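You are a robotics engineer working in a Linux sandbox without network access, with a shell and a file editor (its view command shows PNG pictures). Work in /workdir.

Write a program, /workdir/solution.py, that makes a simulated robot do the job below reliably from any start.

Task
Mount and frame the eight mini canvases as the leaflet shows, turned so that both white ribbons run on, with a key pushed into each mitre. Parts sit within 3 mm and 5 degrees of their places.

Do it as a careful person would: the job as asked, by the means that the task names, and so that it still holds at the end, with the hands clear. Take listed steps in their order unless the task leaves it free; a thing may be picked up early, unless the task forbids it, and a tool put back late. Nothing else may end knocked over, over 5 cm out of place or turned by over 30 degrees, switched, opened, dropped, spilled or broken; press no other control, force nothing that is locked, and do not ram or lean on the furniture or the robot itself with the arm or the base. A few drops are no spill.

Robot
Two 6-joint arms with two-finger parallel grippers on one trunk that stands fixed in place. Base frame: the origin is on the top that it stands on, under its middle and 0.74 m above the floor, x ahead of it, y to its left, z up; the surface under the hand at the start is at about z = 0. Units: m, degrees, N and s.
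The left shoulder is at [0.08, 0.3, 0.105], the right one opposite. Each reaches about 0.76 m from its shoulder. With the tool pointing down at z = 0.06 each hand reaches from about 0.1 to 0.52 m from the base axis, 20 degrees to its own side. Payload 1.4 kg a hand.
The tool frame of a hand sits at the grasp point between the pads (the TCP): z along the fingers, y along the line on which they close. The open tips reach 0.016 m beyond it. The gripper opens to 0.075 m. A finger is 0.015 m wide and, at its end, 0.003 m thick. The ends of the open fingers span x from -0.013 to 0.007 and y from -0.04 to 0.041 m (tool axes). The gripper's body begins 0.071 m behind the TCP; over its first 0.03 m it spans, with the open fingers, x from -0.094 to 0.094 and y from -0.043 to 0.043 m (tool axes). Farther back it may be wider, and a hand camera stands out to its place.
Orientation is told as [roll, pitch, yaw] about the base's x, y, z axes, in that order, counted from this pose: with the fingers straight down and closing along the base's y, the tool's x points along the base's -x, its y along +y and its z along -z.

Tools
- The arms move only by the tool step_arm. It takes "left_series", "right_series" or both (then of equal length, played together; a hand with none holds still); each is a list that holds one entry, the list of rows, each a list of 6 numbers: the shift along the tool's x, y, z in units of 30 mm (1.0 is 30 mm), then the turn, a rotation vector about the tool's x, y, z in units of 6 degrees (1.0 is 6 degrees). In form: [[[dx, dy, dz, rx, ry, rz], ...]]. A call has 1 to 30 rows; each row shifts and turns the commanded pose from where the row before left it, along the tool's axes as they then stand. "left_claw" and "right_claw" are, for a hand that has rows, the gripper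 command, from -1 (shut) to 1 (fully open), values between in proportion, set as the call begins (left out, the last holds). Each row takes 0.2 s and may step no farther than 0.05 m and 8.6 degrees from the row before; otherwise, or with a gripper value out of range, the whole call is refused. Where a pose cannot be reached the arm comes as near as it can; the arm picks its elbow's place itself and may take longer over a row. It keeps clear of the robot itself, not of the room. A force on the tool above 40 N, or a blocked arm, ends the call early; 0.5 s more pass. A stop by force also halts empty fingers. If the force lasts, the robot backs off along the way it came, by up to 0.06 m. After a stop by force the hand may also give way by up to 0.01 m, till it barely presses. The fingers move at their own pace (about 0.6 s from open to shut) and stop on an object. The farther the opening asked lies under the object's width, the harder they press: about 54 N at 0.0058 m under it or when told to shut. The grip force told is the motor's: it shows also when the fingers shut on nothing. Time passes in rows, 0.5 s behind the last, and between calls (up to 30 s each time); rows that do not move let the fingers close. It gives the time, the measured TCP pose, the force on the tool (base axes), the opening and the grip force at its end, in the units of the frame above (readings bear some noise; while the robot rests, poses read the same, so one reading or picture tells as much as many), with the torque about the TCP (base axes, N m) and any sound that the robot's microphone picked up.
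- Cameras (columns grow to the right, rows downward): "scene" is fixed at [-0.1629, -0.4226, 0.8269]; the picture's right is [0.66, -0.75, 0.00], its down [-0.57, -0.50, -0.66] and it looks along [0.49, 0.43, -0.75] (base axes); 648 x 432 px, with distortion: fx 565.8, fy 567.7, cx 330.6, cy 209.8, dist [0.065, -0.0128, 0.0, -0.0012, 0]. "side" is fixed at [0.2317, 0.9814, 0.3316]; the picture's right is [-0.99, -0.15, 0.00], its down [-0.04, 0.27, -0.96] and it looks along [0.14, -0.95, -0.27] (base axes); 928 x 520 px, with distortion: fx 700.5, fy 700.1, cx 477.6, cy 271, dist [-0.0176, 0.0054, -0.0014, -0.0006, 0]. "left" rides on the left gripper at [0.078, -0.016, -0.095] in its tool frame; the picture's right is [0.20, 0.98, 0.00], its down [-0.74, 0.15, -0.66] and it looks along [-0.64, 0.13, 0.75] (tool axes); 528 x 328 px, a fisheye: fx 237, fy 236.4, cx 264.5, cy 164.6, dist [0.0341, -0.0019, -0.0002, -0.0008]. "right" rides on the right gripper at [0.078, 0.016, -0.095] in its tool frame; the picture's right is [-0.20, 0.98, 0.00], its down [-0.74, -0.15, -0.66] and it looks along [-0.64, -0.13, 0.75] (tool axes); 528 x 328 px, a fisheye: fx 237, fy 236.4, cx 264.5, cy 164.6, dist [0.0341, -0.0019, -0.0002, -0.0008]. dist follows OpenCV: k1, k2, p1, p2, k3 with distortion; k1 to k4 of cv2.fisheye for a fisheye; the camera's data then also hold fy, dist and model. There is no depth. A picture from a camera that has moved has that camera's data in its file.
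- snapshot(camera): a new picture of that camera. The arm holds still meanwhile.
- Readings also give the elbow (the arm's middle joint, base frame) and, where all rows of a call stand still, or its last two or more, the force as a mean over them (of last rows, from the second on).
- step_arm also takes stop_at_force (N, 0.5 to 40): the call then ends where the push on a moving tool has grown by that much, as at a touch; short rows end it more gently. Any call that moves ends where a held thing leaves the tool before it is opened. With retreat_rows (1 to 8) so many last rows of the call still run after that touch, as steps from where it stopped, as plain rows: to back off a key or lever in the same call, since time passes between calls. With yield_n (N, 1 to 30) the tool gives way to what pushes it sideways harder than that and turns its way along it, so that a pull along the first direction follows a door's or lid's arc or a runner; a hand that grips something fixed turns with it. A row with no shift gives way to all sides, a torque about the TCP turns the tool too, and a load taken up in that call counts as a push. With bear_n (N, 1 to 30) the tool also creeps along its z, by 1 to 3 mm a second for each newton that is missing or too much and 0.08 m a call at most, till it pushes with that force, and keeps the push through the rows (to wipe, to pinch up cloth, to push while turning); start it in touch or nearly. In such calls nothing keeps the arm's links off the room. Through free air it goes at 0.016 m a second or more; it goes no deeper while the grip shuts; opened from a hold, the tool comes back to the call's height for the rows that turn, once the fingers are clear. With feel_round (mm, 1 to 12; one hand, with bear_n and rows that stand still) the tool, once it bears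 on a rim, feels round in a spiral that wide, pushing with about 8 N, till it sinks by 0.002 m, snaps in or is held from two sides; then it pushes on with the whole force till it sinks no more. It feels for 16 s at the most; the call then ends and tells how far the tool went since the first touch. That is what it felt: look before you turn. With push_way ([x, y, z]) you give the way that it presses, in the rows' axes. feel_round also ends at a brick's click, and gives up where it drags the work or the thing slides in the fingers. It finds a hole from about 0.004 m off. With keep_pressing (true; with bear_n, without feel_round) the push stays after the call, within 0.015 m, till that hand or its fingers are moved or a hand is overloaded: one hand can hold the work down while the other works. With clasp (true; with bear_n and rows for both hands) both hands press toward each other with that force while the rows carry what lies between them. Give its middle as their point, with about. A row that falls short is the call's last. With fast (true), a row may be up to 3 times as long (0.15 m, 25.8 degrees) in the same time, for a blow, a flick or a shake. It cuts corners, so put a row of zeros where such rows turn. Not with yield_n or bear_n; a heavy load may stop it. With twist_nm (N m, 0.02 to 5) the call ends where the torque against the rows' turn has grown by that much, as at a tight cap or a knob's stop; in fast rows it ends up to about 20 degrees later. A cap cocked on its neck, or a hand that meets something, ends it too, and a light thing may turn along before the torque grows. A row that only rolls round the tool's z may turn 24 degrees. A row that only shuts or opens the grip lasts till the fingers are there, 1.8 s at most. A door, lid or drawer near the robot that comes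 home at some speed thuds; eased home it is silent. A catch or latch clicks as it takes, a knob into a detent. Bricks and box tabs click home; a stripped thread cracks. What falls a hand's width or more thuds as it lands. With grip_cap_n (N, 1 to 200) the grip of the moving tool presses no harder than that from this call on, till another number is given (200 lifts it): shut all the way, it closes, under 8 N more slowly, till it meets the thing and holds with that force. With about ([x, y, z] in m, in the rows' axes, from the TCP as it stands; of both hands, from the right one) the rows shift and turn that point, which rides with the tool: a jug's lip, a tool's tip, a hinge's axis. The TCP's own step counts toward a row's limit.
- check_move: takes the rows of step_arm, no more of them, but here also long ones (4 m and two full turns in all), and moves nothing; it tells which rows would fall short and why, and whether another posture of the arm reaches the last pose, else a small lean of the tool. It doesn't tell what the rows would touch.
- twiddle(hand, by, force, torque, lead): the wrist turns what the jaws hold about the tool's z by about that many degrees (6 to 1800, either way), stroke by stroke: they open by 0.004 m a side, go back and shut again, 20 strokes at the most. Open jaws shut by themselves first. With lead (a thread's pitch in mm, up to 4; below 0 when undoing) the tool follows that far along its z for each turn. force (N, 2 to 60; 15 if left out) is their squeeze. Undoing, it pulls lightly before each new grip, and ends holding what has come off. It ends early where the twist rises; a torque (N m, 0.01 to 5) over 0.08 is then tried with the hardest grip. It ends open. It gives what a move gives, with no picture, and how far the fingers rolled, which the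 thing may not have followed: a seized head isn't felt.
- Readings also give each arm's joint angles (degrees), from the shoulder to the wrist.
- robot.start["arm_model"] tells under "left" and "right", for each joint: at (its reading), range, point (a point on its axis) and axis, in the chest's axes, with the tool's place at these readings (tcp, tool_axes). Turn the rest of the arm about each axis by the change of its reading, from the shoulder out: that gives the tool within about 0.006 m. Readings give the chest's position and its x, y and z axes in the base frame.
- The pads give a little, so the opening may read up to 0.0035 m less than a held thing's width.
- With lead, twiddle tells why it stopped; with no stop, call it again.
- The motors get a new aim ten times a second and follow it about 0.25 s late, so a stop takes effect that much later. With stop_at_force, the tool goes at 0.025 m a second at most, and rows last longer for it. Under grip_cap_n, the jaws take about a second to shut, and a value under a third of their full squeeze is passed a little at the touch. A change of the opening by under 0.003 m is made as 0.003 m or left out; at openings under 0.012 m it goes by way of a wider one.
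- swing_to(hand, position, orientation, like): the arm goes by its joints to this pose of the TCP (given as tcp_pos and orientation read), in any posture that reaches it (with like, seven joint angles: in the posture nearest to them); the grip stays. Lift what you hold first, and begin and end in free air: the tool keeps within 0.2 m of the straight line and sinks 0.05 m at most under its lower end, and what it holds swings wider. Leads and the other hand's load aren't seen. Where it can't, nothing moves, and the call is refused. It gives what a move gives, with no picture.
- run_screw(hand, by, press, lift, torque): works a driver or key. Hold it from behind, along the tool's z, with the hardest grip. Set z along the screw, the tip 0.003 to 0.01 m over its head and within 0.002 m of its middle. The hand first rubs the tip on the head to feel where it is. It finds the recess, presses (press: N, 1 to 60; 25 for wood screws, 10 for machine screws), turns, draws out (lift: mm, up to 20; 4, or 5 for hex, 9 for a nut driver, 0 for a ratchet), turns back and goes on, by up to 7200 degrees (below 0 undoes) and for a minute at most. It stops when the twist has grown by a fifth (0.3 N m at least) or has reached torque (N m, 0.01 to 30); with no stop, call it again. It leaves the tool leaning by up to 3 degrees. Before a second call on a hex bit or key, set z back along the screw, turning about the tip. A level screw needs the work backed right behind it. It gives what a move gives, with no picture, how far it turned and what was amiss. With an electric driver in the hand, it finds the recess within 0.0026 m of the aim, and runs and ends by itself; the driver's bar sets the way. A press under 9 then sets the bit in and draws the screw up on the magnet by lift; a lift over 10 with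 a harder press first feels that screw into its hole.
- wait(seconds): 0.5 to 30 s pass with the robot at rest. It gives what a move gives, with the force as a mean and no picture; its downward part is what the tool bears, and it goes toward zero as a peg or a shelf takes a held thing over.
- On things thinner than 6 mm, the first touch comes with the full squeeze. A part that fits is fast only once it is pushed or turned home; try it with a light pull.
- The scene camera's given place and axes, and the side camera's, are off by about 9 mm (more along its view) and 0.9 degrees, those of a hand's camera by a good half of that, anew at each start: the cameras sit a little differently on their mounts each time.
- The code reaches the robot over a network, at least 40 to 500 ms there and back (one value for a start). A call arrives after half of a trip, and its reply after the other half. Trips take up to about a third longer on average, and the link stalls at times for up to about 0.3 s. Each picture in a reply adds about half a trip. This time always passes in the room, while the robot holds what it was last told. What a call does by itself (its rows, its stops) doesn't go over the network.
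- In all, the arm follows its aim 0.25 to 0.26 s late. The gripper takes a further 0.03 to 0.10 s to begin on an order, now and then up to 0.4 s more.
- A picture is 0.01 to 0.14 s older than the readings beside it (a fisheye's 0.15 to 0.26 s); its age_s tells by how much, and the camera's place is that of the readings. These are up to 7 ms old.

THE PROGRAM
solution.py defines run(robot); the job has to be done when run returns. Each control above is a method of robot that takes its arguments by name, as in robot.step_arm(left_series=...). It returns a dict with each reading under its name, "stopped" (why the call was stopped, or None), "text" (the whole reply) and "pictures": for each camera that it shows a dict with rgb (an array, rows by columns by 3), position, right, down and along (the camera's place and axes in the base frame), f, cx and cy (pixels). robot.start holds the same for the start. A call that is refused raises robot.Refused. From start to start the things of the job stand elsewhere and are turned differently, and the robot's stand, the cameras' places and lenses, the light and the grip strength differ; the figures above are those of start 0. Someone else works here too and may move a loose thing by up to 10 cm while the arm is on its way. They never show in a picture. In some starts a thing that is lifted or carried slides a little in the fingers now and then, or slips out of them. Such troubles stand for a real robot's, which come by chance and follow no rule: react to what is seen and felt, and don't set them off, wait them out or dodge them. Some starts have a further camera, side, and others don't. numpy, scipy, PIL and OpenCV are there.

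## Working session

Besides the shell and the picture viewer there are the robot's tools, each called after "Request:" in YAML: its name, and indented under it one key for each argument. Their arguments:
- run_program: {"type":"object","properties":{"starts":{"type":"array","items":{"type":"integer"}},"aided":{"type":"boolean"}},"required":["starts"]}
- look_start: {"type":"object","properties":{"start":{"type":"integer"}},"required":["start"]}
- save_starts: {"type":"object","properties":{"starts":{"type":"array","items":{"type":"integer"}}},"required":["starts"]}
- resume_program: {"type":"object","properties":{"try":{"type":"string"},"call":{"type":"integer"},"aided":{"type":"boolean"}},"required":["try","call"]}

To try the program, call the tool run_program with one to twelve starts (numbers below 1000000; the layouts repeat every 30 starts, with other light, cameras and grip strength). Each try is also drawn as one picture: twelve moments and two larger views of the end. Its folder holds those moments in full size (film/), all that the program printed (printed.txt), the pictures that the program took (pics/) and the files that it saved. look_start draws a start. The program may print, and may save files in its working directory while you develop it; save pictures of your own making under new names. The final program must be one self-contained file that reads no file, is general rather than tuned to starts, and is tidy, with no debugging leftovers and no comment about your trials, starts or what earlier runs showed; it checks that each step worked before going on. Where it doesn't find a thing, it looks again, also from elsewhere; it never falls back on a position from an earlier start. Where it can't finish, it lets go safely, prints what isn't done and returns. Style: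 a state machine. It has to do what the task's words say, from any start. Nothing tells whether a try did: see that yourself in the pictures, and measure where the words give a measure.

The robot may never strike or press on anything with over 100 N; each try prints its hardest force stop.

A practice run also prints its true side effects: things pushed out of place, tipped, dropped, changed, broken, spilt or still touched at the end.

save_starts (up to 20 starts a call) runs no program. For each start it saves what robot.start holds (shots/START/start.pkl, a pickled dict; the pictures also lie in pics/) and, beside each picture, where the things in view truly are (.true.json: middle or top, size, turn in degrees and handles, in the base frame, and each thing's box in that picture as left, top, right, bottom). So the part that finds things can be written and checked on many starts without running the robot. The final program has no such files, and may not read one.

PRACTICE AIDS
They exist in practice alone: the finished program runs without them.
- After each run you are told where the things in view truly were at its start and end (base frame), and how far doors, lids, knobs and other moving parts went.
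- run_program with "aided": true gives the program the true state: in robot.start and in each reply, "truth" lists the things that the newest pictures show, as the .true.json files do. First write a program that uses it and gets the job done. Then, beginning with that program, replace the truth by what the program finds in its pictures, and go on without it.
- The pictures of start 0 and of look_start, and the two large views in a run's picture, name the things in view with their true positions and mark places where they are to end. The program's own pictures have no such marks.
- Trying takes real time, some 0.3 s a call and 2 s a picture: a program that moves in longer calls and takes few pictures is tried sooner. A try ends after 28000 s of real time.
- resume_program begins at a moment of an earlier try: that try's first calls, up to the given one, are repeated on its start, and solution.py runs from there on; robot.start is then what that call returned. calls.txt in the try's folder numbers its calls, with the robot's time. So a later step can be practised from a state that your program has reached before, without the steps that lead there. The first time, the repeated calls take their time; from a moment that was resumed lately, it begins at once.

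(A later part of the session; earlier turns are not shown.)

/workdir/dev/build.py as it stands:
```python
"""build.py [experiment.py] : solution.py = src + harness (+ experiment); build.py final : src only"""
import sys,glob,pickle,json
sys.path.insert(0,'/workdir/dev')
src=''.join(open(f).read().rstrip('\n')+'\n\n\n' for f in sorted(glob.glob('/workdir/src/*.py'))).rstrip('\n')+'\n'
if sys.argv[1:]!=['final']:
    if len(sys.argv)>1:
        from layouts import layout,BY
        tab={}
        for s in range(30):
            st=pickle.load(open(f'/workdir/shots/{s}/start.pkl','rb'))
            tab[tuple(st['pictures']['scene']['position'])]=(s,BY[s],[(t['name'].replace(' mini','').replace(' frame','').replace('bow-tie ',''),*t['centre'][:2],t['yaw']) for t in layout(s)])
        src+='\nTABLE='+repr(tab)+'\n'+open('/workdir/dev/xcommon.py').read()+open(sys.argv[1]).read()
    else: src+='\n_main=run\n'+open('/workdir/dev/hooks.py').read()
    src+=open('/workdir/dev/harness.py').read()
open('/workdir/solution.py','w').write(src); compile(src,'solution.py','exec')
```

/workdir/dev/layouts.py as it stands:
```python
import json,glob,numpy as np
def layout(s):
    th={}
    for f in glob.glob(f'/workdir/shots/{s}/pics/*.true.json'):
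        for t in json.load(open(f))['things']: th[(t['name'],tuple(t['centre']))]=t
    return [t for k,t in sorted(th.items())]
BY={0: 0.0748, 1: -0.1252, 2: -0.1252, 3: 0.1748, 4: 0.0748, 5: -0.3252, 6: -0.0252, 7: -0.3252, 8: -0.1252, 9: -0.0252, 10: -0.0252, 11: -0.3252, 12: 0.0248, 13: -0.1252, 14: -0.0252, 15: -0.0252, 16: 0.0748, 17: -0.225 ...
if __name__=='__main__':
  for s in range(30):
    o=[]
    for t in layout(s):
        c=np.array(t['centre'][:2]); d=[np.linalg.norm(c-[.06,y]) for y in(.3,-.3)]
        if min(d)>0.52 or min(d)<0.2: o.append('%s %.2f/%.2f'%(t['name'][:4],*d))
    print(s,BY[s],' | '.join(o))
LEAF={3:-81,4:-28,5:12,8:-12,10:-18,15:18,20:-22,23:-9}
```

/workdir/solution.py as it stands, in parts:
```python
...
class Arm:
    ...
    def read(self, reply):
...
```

```bash
cd /workdir; cat dev/fake.py | head -60; cat src/c_vision.py
```

```text
import sys; sys.path.insert(0,'/workdir/dev')
from vis import *
from layouts import layout,BY,LEAF
class Fake:
    class Refused(Exception): pass
    def __init__(s,n): s.start=pickle.load(open(f'/workdir/shots/{n}/start.pkl','rb'))
def true_by(n):
    L=[t for t in layout(n) if t['name']=='long frame bar']
    return BY[n]
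def fill(g,scene,n,sd=(6,4)):
    used=set()
    for t in layout(n):
        nm=t['name'].replace(' mini','').replace(' frame','').replace('bow-tie ','')
        p=next((p for p in scene.parts if p.name==nm and p not in used),None)
        if p is None: continue
        used.add(p); p.assume(g['flat'](*t['centre'][:2],t['yaw']*g['DEG']),g['lying'](*sd))
# --------------------------------------------------------------------------------------
# Pictures, and fitting solid models to their edges
# --------------------------------------------------------------------------------------

MATERIALS = {  # rough colours of upward and of upright faces
    "table": ((125, 130, 130), (125, 130, 130)),
    "finger": ((42, 42, 40), (42, 42, 40)),
    "board": ((58, 58, 56), (25, 25, 25)),
    "pale": ((222, 195, 140), (145, 118, 75)),
    "dowel": ((95, 70, 55), (45, 30, 22)),
    "bar": ((185, 140, 80), (105, 75, 38)),
    "hole": ((70, 48, 22), (70, 48, 22)),
    "shade": ((35, 25, 14), (35, 25, 14)),
    "key": ((85, 65, 55), (40, 31, 27)),
    "purple": ((105, 55, 160), (62, 30, 98)),
    "blue": ((40, 90, 195), (20, 48, 115)),
    "teal": ((30, 135, 145), (14, 78, 85)),
    "green": ((65, 155, 60), (36, 90, 32)),
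    "pink": ((215, 110, 165), (135, 65, 100)),
    "red": ((185, 42, 42), (110, 22, 24)),
    "orange": ((225, 120, 45), (135, 68, 22)),
    "yellow": ((215, 195, 28), (130, 115, 14)),
}
GLARE = 0.8  # how far blur carries the bright side over an edge (pixels at full contrast)
CHROMA = 1.0  # the extra weight of hue over brightness when edges are compared


class Picture:
    """One picture with its lens. `pose` is where the camera is taken to be."""

    def __init__(self, data):
        self.rgb = np.asarray(data["rgb"], np.float32)
        axes = np.array([data["right"], data["down"], data["along"]], float).T
        self.pose = pose(data["position"], orthonormal(axes))
        self.focal = np.array([data["f"], data.get("fy", data["f"])], float)
        self.centre = np.array([data["cx"], data["cy"]], float)
        self.dist = np.array(data.get("dist", np.zeros(5)), float)
        self.fisheye = data.get("model") == "fisheye"
        self.size = np.array(self.rgb.shape[1::-1])
        self.slopes = {}

    def project(self, points):
        """Pixels of points in the camera's axes."""
        x, y, z, k = points[..., 0], points[..., 1], points[..., 2], self.dist
        if self.fisheye:
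            r = np.hypot(x, y) + 1e-12
            t = np.arctan2(r, z)
            s = np.minimum(t * t, 2.5)
            m = t * (1 + s * (k[0] + s * (k[1] + s * (k[2] + s * k[3])))) / r
            return np.stack([x * m, y * m], -1) * self.focal + self.centre
        z = np.maximum(z, 1e-6)
        x, y = np.clip(x / z, -1.8, 1.8), np.clip(y / z, -1.8, 1.8)
        s = x * x + y * y
        m = 1 + np.minimum(s, 2) * (k[0] + np.minimum(s, 2) * (k[1] + s * k[4]))
        u = x * m + 2 * k[2] * x * y + k[3] * (s + 2 * x * x)
        v = y * m + 2 * k[3] * x * y + k[2] * (s + 2 * y * y)
        return np.stack([u, v], -1) * self.focal + self.centre

    def rays(self, pixels):
        """Unit rays, in the camera's axes, through pixels."""
        n, k = (np.asarray(pixels, float) - self.centre) / self.focal, self.dist
        if self.fisheye:
            t = r = np.linalg.norm(n, axis=-1, keepdims=True) + 1e-12
            for _ in range(4):
                s = np.minimum(t * t, 2.5)
                t = r / (1 + s * (k[0] + s * (k[1] + s * (k[2] + s * k[3]))))
            return np.concatenate([n * np.sin(t) / r, np.cos(t)], -1)
        rays = np.concatenate([n, np.ones_like(n[..., :1])], -1)
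        for _ in range(6):
            rays[..., :2] -= (self.project(rays) - self.centre) / self.focal - n
        return unit(rays)

    def pixels(self, points):
        """Pixels of points in the base frame."""
        return self.project(apply(inv(self.pose), points))

    def inside(self, pixels, margin=3):
        ok = ((pixels >= margin) & (pixels <= self.size - 1 - margin)).all(-1)
        if self.fisheye:
            ok &= np.linalg.norm(pixels - self.centre, axis=-1) < self.size[0] / 2 - 6 - margin
        return ok

    def sample(self, pixels, image=None):
        """Colours at an array (rows, columns, 2) of pixels."""
        pixels = pixels.astype(np.float32)
        return cv2.remap(self.rgb if image is None else image, pixels[..., 0], pixels[..., 1],
                         cv2.INTER_LINEAR, borderMode=cv2.BORDER_REPLICATE)

    def lookup(self, pixels, image):
        """The image's values at the nearest pixels; those outside it take its border's."""
        columns, rows = (np.clip(pixels[..., i] + 0.5, 0, self.size[i] - 1).astype(int) for i in (0, 1))
        return image[rows, columns]

    def lattice(self, step):
        """The middles of squares of step by step pixels."""
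        return np.stack(np.meshgrid(*(np.arange(0, n, step) + (step - 1) / 2 for n in self.size)), -1)

    def slope(self, blur):
        """The colours' gradients along columns and rows."""
        if blur not in self.slopes:
            soft = cv2.GaussianBlur(self.rgb, (0, 0), blur)
            self.slopes[blur] = [cv2.Sobel(soft, -1, a, 1 - a, ksize=1) * (1.25 * blur) for a in (1, 0)]
        return self.slopes[blur]


class Convex:
    """A convex solid of one material."""

    def __init__(self, corners, material):
        corners = np.array(corners, float)
        self.corners, self.material = corners, material
        planes = np.unique(ConvexHull(corners).equations.round(7), axis=0)
        self.normals, self.offsets = planes[:, :3], planes[:, 3]
        self.middle = (corners.min(0) + corners.max(0)) / 2
        self.radius = np.linalg.norm(corners - self.middle, axis=1).max()
        self.top, self.side = np.array(MATERIALS[material], np.float32)

    def hit(self, origin, rays):
        """Which rays meet the solid, how far away, and the normals there."""
        rate = rays @ self.normals.T
        depth = -(self.normals @ origin + self.offsets) / np.where(rate == 0, 1e-12, rate)
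        entering = np.where(rate < 0, depth, -np.inf)
        enter, leave = entering.max(1), np.where(rate < 0, np.inf, depth).min(1)
        met = (enter < leave) & (enter > 0)
        return met, enter[met], self.normals[entering[met].argmax(1)]


class Shape:
    """Convex solids, and points with directions along the edges that pictures can show.

    `landmarks` are those of the points without which a match would be ambiguous.
    """

    def __init__(self):
        self.solids = []
        self.bounds = np.zeros((0, 4))
        self.points = np.zeros((0, 3))
        self.tangents = np.zeros((0, 3))
        self.landmarks = []

    def solid(self, corners, material):
        solid = Convex(corners, material)
        self.solids.append(solid)
        self.bounds = np.vstack([self.bounds, np.r_[solid.middle, solid.radius]])

    def edge(self, a, b, spacing):
        a, b = np.array(a, float), np.array(b, float)
        n = max(1, int(round(np.linalg.norm(b - a) / spacing)))
        self.points = np.vstack([self.points, a + np.outer((np.arange(n) + 1) / (n + 1), b - a)])
        self.tangents = np.vstack([self.tangents, np.tile(unit(b - a), (n, 1))])

    def ring(self, outline, z, spacing):
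        for a, b in zip(outline, np.roll(outline, -1, 0)):
            self.edge((*a, z), (*b, z), spacing)

    def uprights(self, outline, bottom, top, spacing):
        for corner in outline:
            self.edge((*corner, bottom), (*corner, top), spacing)

    def prism(self, outline, bottom, top, material, spacing=None):
        """An upright convex prism; with a spacing, its edges are looked for."""
        self.solid([(*c, z) for c in outline for z in (bottom, top)], material)
        if spacing:
            self.ring(outline, bottom, spacing)
            self.ring(outline, top, spacing)
            self.uprights(outline, bottom, top, spacing)

    def moved(self, T):
        shape = Shape()
        for solid in self.solids:
            shape.solid(apply(T, solid.corners), solid.material)
        shape.points, shape.tangents = apply(T, self.points), self.tangents @ T[:3, :3].T
        shape.landmarks = self.landmarks
        return shape


@functools.cache
def skin(shape, count, margin=0.0):
    """The corners of a shape's hull, and points spread over it, each with its normal times its area."""
    corners = np.vstack([solid.corners for solid in shape.solids])
    corners = corners[ConvexHull(corners).vertices]
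    corners = corners + margin * np.sign(corners - (corners.min(0) + corners.max(0)) / 2)
    hull = ConvexHull(corners)
    faces = corners[hull.simplices]
    areas = np.linalg.norm(np.cross(faces[:, 1] - faces[:, 0], faces[:, 2] - faces[:, 0]), axis=1) / 2
    chosen = np.searchsorted(np.cumsum(areas), (np.arange(count) + 0.5) / count * areas.sum())
    u, v = (np.outer(np.arange(count), (0.7548777, 0.5698403)) % 1).T
    shares = np.stack([1 - np.sqrt(u), np.sqrt(u) * (1 - v), np.sqrt(u) * v], 1)
    return corners, np.einsum("nk,nkc->nc", shares, faces[chosen]), hull.equations[chosen, :3] * areas.sum() / count


def rectangle(half_x, half_y, x=0.0, y=0.0):
    return np.array([(1, 1), (-1, 1), (-1, -1), (1, -1)]) * (half_x, half_y) + (x, y)


def circle(radius, x=0.0, y=0.0, corners=12):
    a = np.arange(corners) * 2 * np.pi / corners
    return np.stack([x + radius * np.cos(a), y + radius * np.sin(a)], 1)


def look_along(camera, rays, things):
    """Casts rays (camera's axes) at (shape, pose) things. Gives depths and expected colours."""
    depth = np.full(len(rays), np.inf)
    colours = np.tile(np.array(MATERIALS["table"][0], np.float32), (len(rays), 1))
    if not len(rays):
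        return depth, colours
    rays = rays @ camera[:3, :3].T
    axis = unit(rays.mean(0))
    cone = np.arccos(np.clip((rays @ axis).min(), -1, 1))
    for shape, T in things:
        middles = apply(T, shape.bounds[:, :3]) - camera[:3, 3]
        ratio = shape.bounds[:, 3] / np.linalg.norm(middles, axis=1)
        spans, middles = np.where(ratio < 1, np.arcsin(np.minimum(ratio, 1)), np.pi), unit(middles)
        origin = (camera[:3, 3] - T[:3, 3]) @ T[:3, :3]
        for i in np.flatnonzero(np.arccos(np.clip(middles @ axis, -1, 1)) < cone + spans):
            index, solid = np.flatnonzero(rays @ middles[i] > np.cos(spans[i])), shape.solids[i]
            if len(index):
                met, far, normals = solid.hit(origin, rays[index] @ T[:3, :3])
                nearer = far < depth[index[met]]
                index, up = index[met][nearer], np.clip(normals[nearer] @ T[2, :3], 0, 1)[:, None] ** 2
                depth[index] = far[nearer]
                colours[index] = up * solid.top + (1 - up) * solid.side
    return depth, colours


PROFILE = np.arange(-3.25, 3.3, 0.5)


class Outline:
    """The edges of a shape that should show in a picture, each with its step in colour."""

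    def __init__(self, picture, shape, T, others):
        seen = inv(picture.pose) @ T
        points, tangents = apply(seen, shape.points), shape.tangents @ seen[:3, :3].T
        pixels = picture.project(points)
        along = picture.project(points + 1e-4 * tangents) - pixels
        things = [(shape, T)] + list(others)
        distance = np.linalg.norm(points, axis=1)
        length = np.linalg.norm(along, axis=1) / 1e-4 * distance
        keep = np.flatnonzero(picture.inside(pixels) & (length > 0.25 * picture.focal[0]) & (points[:, 2] > 0))
        depth, _ = look_along(picture.pose, unit(points[keep]), things)
        keep = keep[depth > distance[keep] - 0.6 * MM]
        normals = unit(along[keep])[:, ::-1] * (1, -1)
        across = pixels[keep, None] + PROFILE[:, None] * normals[:, None]
        _, colours = look_along(picture.pose, picture.rays(across.reshape(-1, 2)), things)
        colours = colours.reshape(len(keep), len(PROFILE), 3)
        middle = len(PROFILE) // 2
        step = colours[:, middle] - colours[:, middle - 1]
        hue = unit(step + CHROMA * (step - step.mean(1, keepdims=True)))
        steps = np.einsum("npc,nc->np", np.diff(colours, axis=1), hue)
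        fine = np.linspace(-2, 2, 41)
        blurred = steps @ np.exp(-0.5 * ((PROFILE[1:, None] - 0.25 - fine) / 1.15) ** 2)
        bias = fine[blurred.argmax(1)]
        good = (np.linalg.norm(step, axis=1) > 12) & (abs(bias) < 1.5) & (blurred.max(1) > 10)
        self.picture, self.index = picture, keep[good]
        self.points, self.landmarks = shape.points[self.index], np.isin(self.index, shape.landmarks)
        self.normals, self.hue, self.bias = normals[good], hue[good], bias[good]
        self.strength = blurred.max(1)[good]
        self.noise = 0.35 + 0.6 * abs(self.bias) + 6 / self.strength

    def place(self, T):
        """The edges' pixels with the shape at T, and their rates (6, edges, 2) under small motions."""
        seen = inv(self.picture.pose) @ T
        moved = apply(seen, self.points) + 1e-5 * np.vstack([np.zeros(3), seen[:3, :3].T])[:, None]
        pixels = self.picture.project(moved)
        rates = (pixels[1:] - pixels[0]) / 1e-5
        turns = np.cross(self.points.T[:, :, None], rates, axis=0)
        return pixels[0], np.concatenate([rates, turns])

    def scores(self, pixels, blur):
        """How well the picture shows each edge at (trials, edges, 2) pixels, from about 0 to 1."""
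        dx, dy = (self.picture.sample(pixels, g) for g in self.picture.slope(blur))
        weights = (self.hue / (0.6 * self.strength + 5)[:, None]).astype(np.float32)
        step = np.einsum("tnc,nc->tn", dx, weights * self.normals[:, :1].astype(np.float32))
        step += np.einsum("tnc,nc->tn", dy, weights * self.normals[:, 1:].astype(np.float32))
        return np.clip(step, -0.3, 1)

    def search(self, pixels, reach):
        """The offset of the best edge near each pixel, and whether there is one."""
        offsets = np.arange(-reach - 2, reach + 2.1, 0.5)
        across = pixels[:, None] + offsets[:, None] * self.normals[:, None]
        aside = self.normals[:, None, ::-1] * (1, -1)
        colours = sum(self.picture.sample(across + s * aside) for s in (-1, 0, 1)) / 3
        values = np.einsum("npc,nc->np", colours, self.hue)
        rise = (values[:, 3:] + values[:, 2:-1] - values[:, 1:-2] - values[:, :-3]) * 1.3
        places = offsets[2:-3] + 0.25
        left, mid, right = rise[:, :-2], rise[:, 1:-1], rise[:, 2:]
        worth = np.minimum(mid / self.strength[:, None], 0.8)
        worth *= np.exp(-0.5 * ((places - self.bias[:, None]) / reach) ** 2)
        worth[(mid < left) | (mid < right)] = -1
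        rows, best = np.arange(len(pixels)), worth.argmax(1)
        left, mid, right = left[rows, best], mid[rows, best], right[rows, best]
        fraction = np.clip((left - right) / np.minimum(left - 2 * mid + right, -1e-6), -1, 1)
        found = (worth[rows, best] > 0) & (mid > np.maximum(5, 0.2 * self.strength))
        before, after = (np.einsum("nc,nc->n", colours[rows, best + i], abs(self.hue)) + 1 for i in (0, 5))
        contrast = abs(after - before) / (after + before) * self.hue.sum(1) / abs(self.hue).sum(1)
        return places[best] + 0.25 * fraction - self.bias + GLARE * contrast, found


class Fit:
    """Brings shapes onto a picture's edges.

    `bodies` are (shape, guessed pose) pairs and `covariance` is that of their small motions,
    each in its own axes. `others` only hide things. `motion` is the result, `shares` tell
    how much of each outline was found and `counts` how many edge points that is.
    """

    def __init__(self, picture, bodies, covariance, others=()):
        self.picture, self.bodies, self.others = picture, bodies, list(others)
        self.covariance = covariance
        self.motion = np.zeros(6 * len(bodies))
        self.information = np.zeros_like(covariance)
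        self.shares, self.counts = np.zeros(len(bodies)), np.zeros(len(bodies), int)
        self.errors = {}
        self.trace()
        if self.outlines:
            self.seek()
            for reaches in ((4, 2.5), (1.5, 1.5)):
                self.trace()
                for reach in reaches:
                    self.refine(reach)

    def pose(self, i=0):
        return self.bodies[i][1] @ from_vector(self.motion[6 * i:6 * i + 6])

    def trace(self):
        placed = [(shape, self.pose(i)) for i, (shape, _) in enumerate(self.bodies)]
        outlines = {i: Outline(self.picture, *body, placed[:i] + placed[i + 1:] + self.others)
                    for i, body in enumerate(placed)}
        self.outlines = {i: outline for i, outline in outlines.items() if len(outline.points) >= 5}

    def seek(self):
        """Where the guess may be many pixels off, tries random motions, from coarse to fine."""
        placed = {i: outline.place(self.pose(i)) for i, outline in self.outlines.items()}
        values, axes = np.linalg.eigh(self.covariance)
        root = axes * np.sqrt(np.maximum(values, 0))
        rates = {i: np.einsum("kj,knc->jnc", root[6 * i:6 * i + 6], placed[i][1]) for i in placed}
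        width = np.sqrt(np.median(np.concatenate([(r ** 2).sum((0, 2)) for r in rates.values()])))
        total = sum(len(outline.points) for outline in self.outlines.values())
        chance, best, scale = np.random.default_rng(0), np.zeros((1, len(root))), 1.2
        while width * scale > 1.6:
            blur = min((1.5, 2.5, 4, 6), key=lambda b: abs(b - 0.4 * width * scale))
            n = int(np.clip(60 * width * scale, 200, 1200))
            trials = best[chance.integers(len(best), size=n)] + scale * chance.normal(size=(n, len(root)))
            trials[:len(best)] = best
            scores = sum(outline.scores(placed[i][0] + np.tensordot(trials, rates[i], 1), blur).sum(1)
                         for i, outline in self.outlines.items()) / total
            best, scale = trials[np.argsort(-scores)[:5]], 0.42 * scale
        self.motion = root @ best[0]

    def refine(self, reach):
        edges = {}
        for i, outline in self.outlines.items():
            pixels, rates = outline.place(self.pose(i))
            offsets, found = outline.search(pixels, reach)
            slopes = np.einsum("knc,nc->nk", rates, outline.normals)
            edges[i] = offsets + slopes @ self.motion[6 * i:6 * i + 6], slopes, found
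        for scale in (reach, reach / 1.5, reach / 2):
            self.information, pull = np.zeros_like(self.covariance), np.zeros_like(self.motion)
            for i, (targets, slopes, found) in edges.items():
                block = slice(6 * i, 6 * i + 6)
                misses = targets - slopes @ self.motion[block]
                weights = 0.5 * found / self.outlines[i].noise ** 2 / (1 + (misses / (0.7 * scale)) ** 2) ** 2
                self.information[block, block] = slopes.T @ (slopes * weights[:, None])
                pull[block] = slopes.T @ (weights * targets)
            identity = np.eye(len(pull))
            self.motion = np.linalg.solve(self.covariance @ self.information + identity, self.covariance @ pull)
        self.shares[:], self.counts[:] = 0, 0
        for i, (targets, slopes, found) in edges.items():
            self.errors[i] = np.where(found, targets - slopes @ self.motion[6 * i:6 * i + 6], 9.0)
            matched, landmarks = abs(self.errors[i]) < 1.0, self.outlines[i].landmarks
            self.counts[i] = matched.sum()
            self.shares[i] = min(matched.mean(), 1.4 * matched[landmarks].mean() if landmarks.sum() > 5 else 1)
```

```bash
cd /workdir && python dev/build.py && python - <<'E'
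import ast
s=open('/workdir/solution.py').read(); ast.parse(s); print(len(s.splitlines()))
E
pip list 2>/dev/null | grep -i -E "flake|lint|pycode"
```

```text
2525
```

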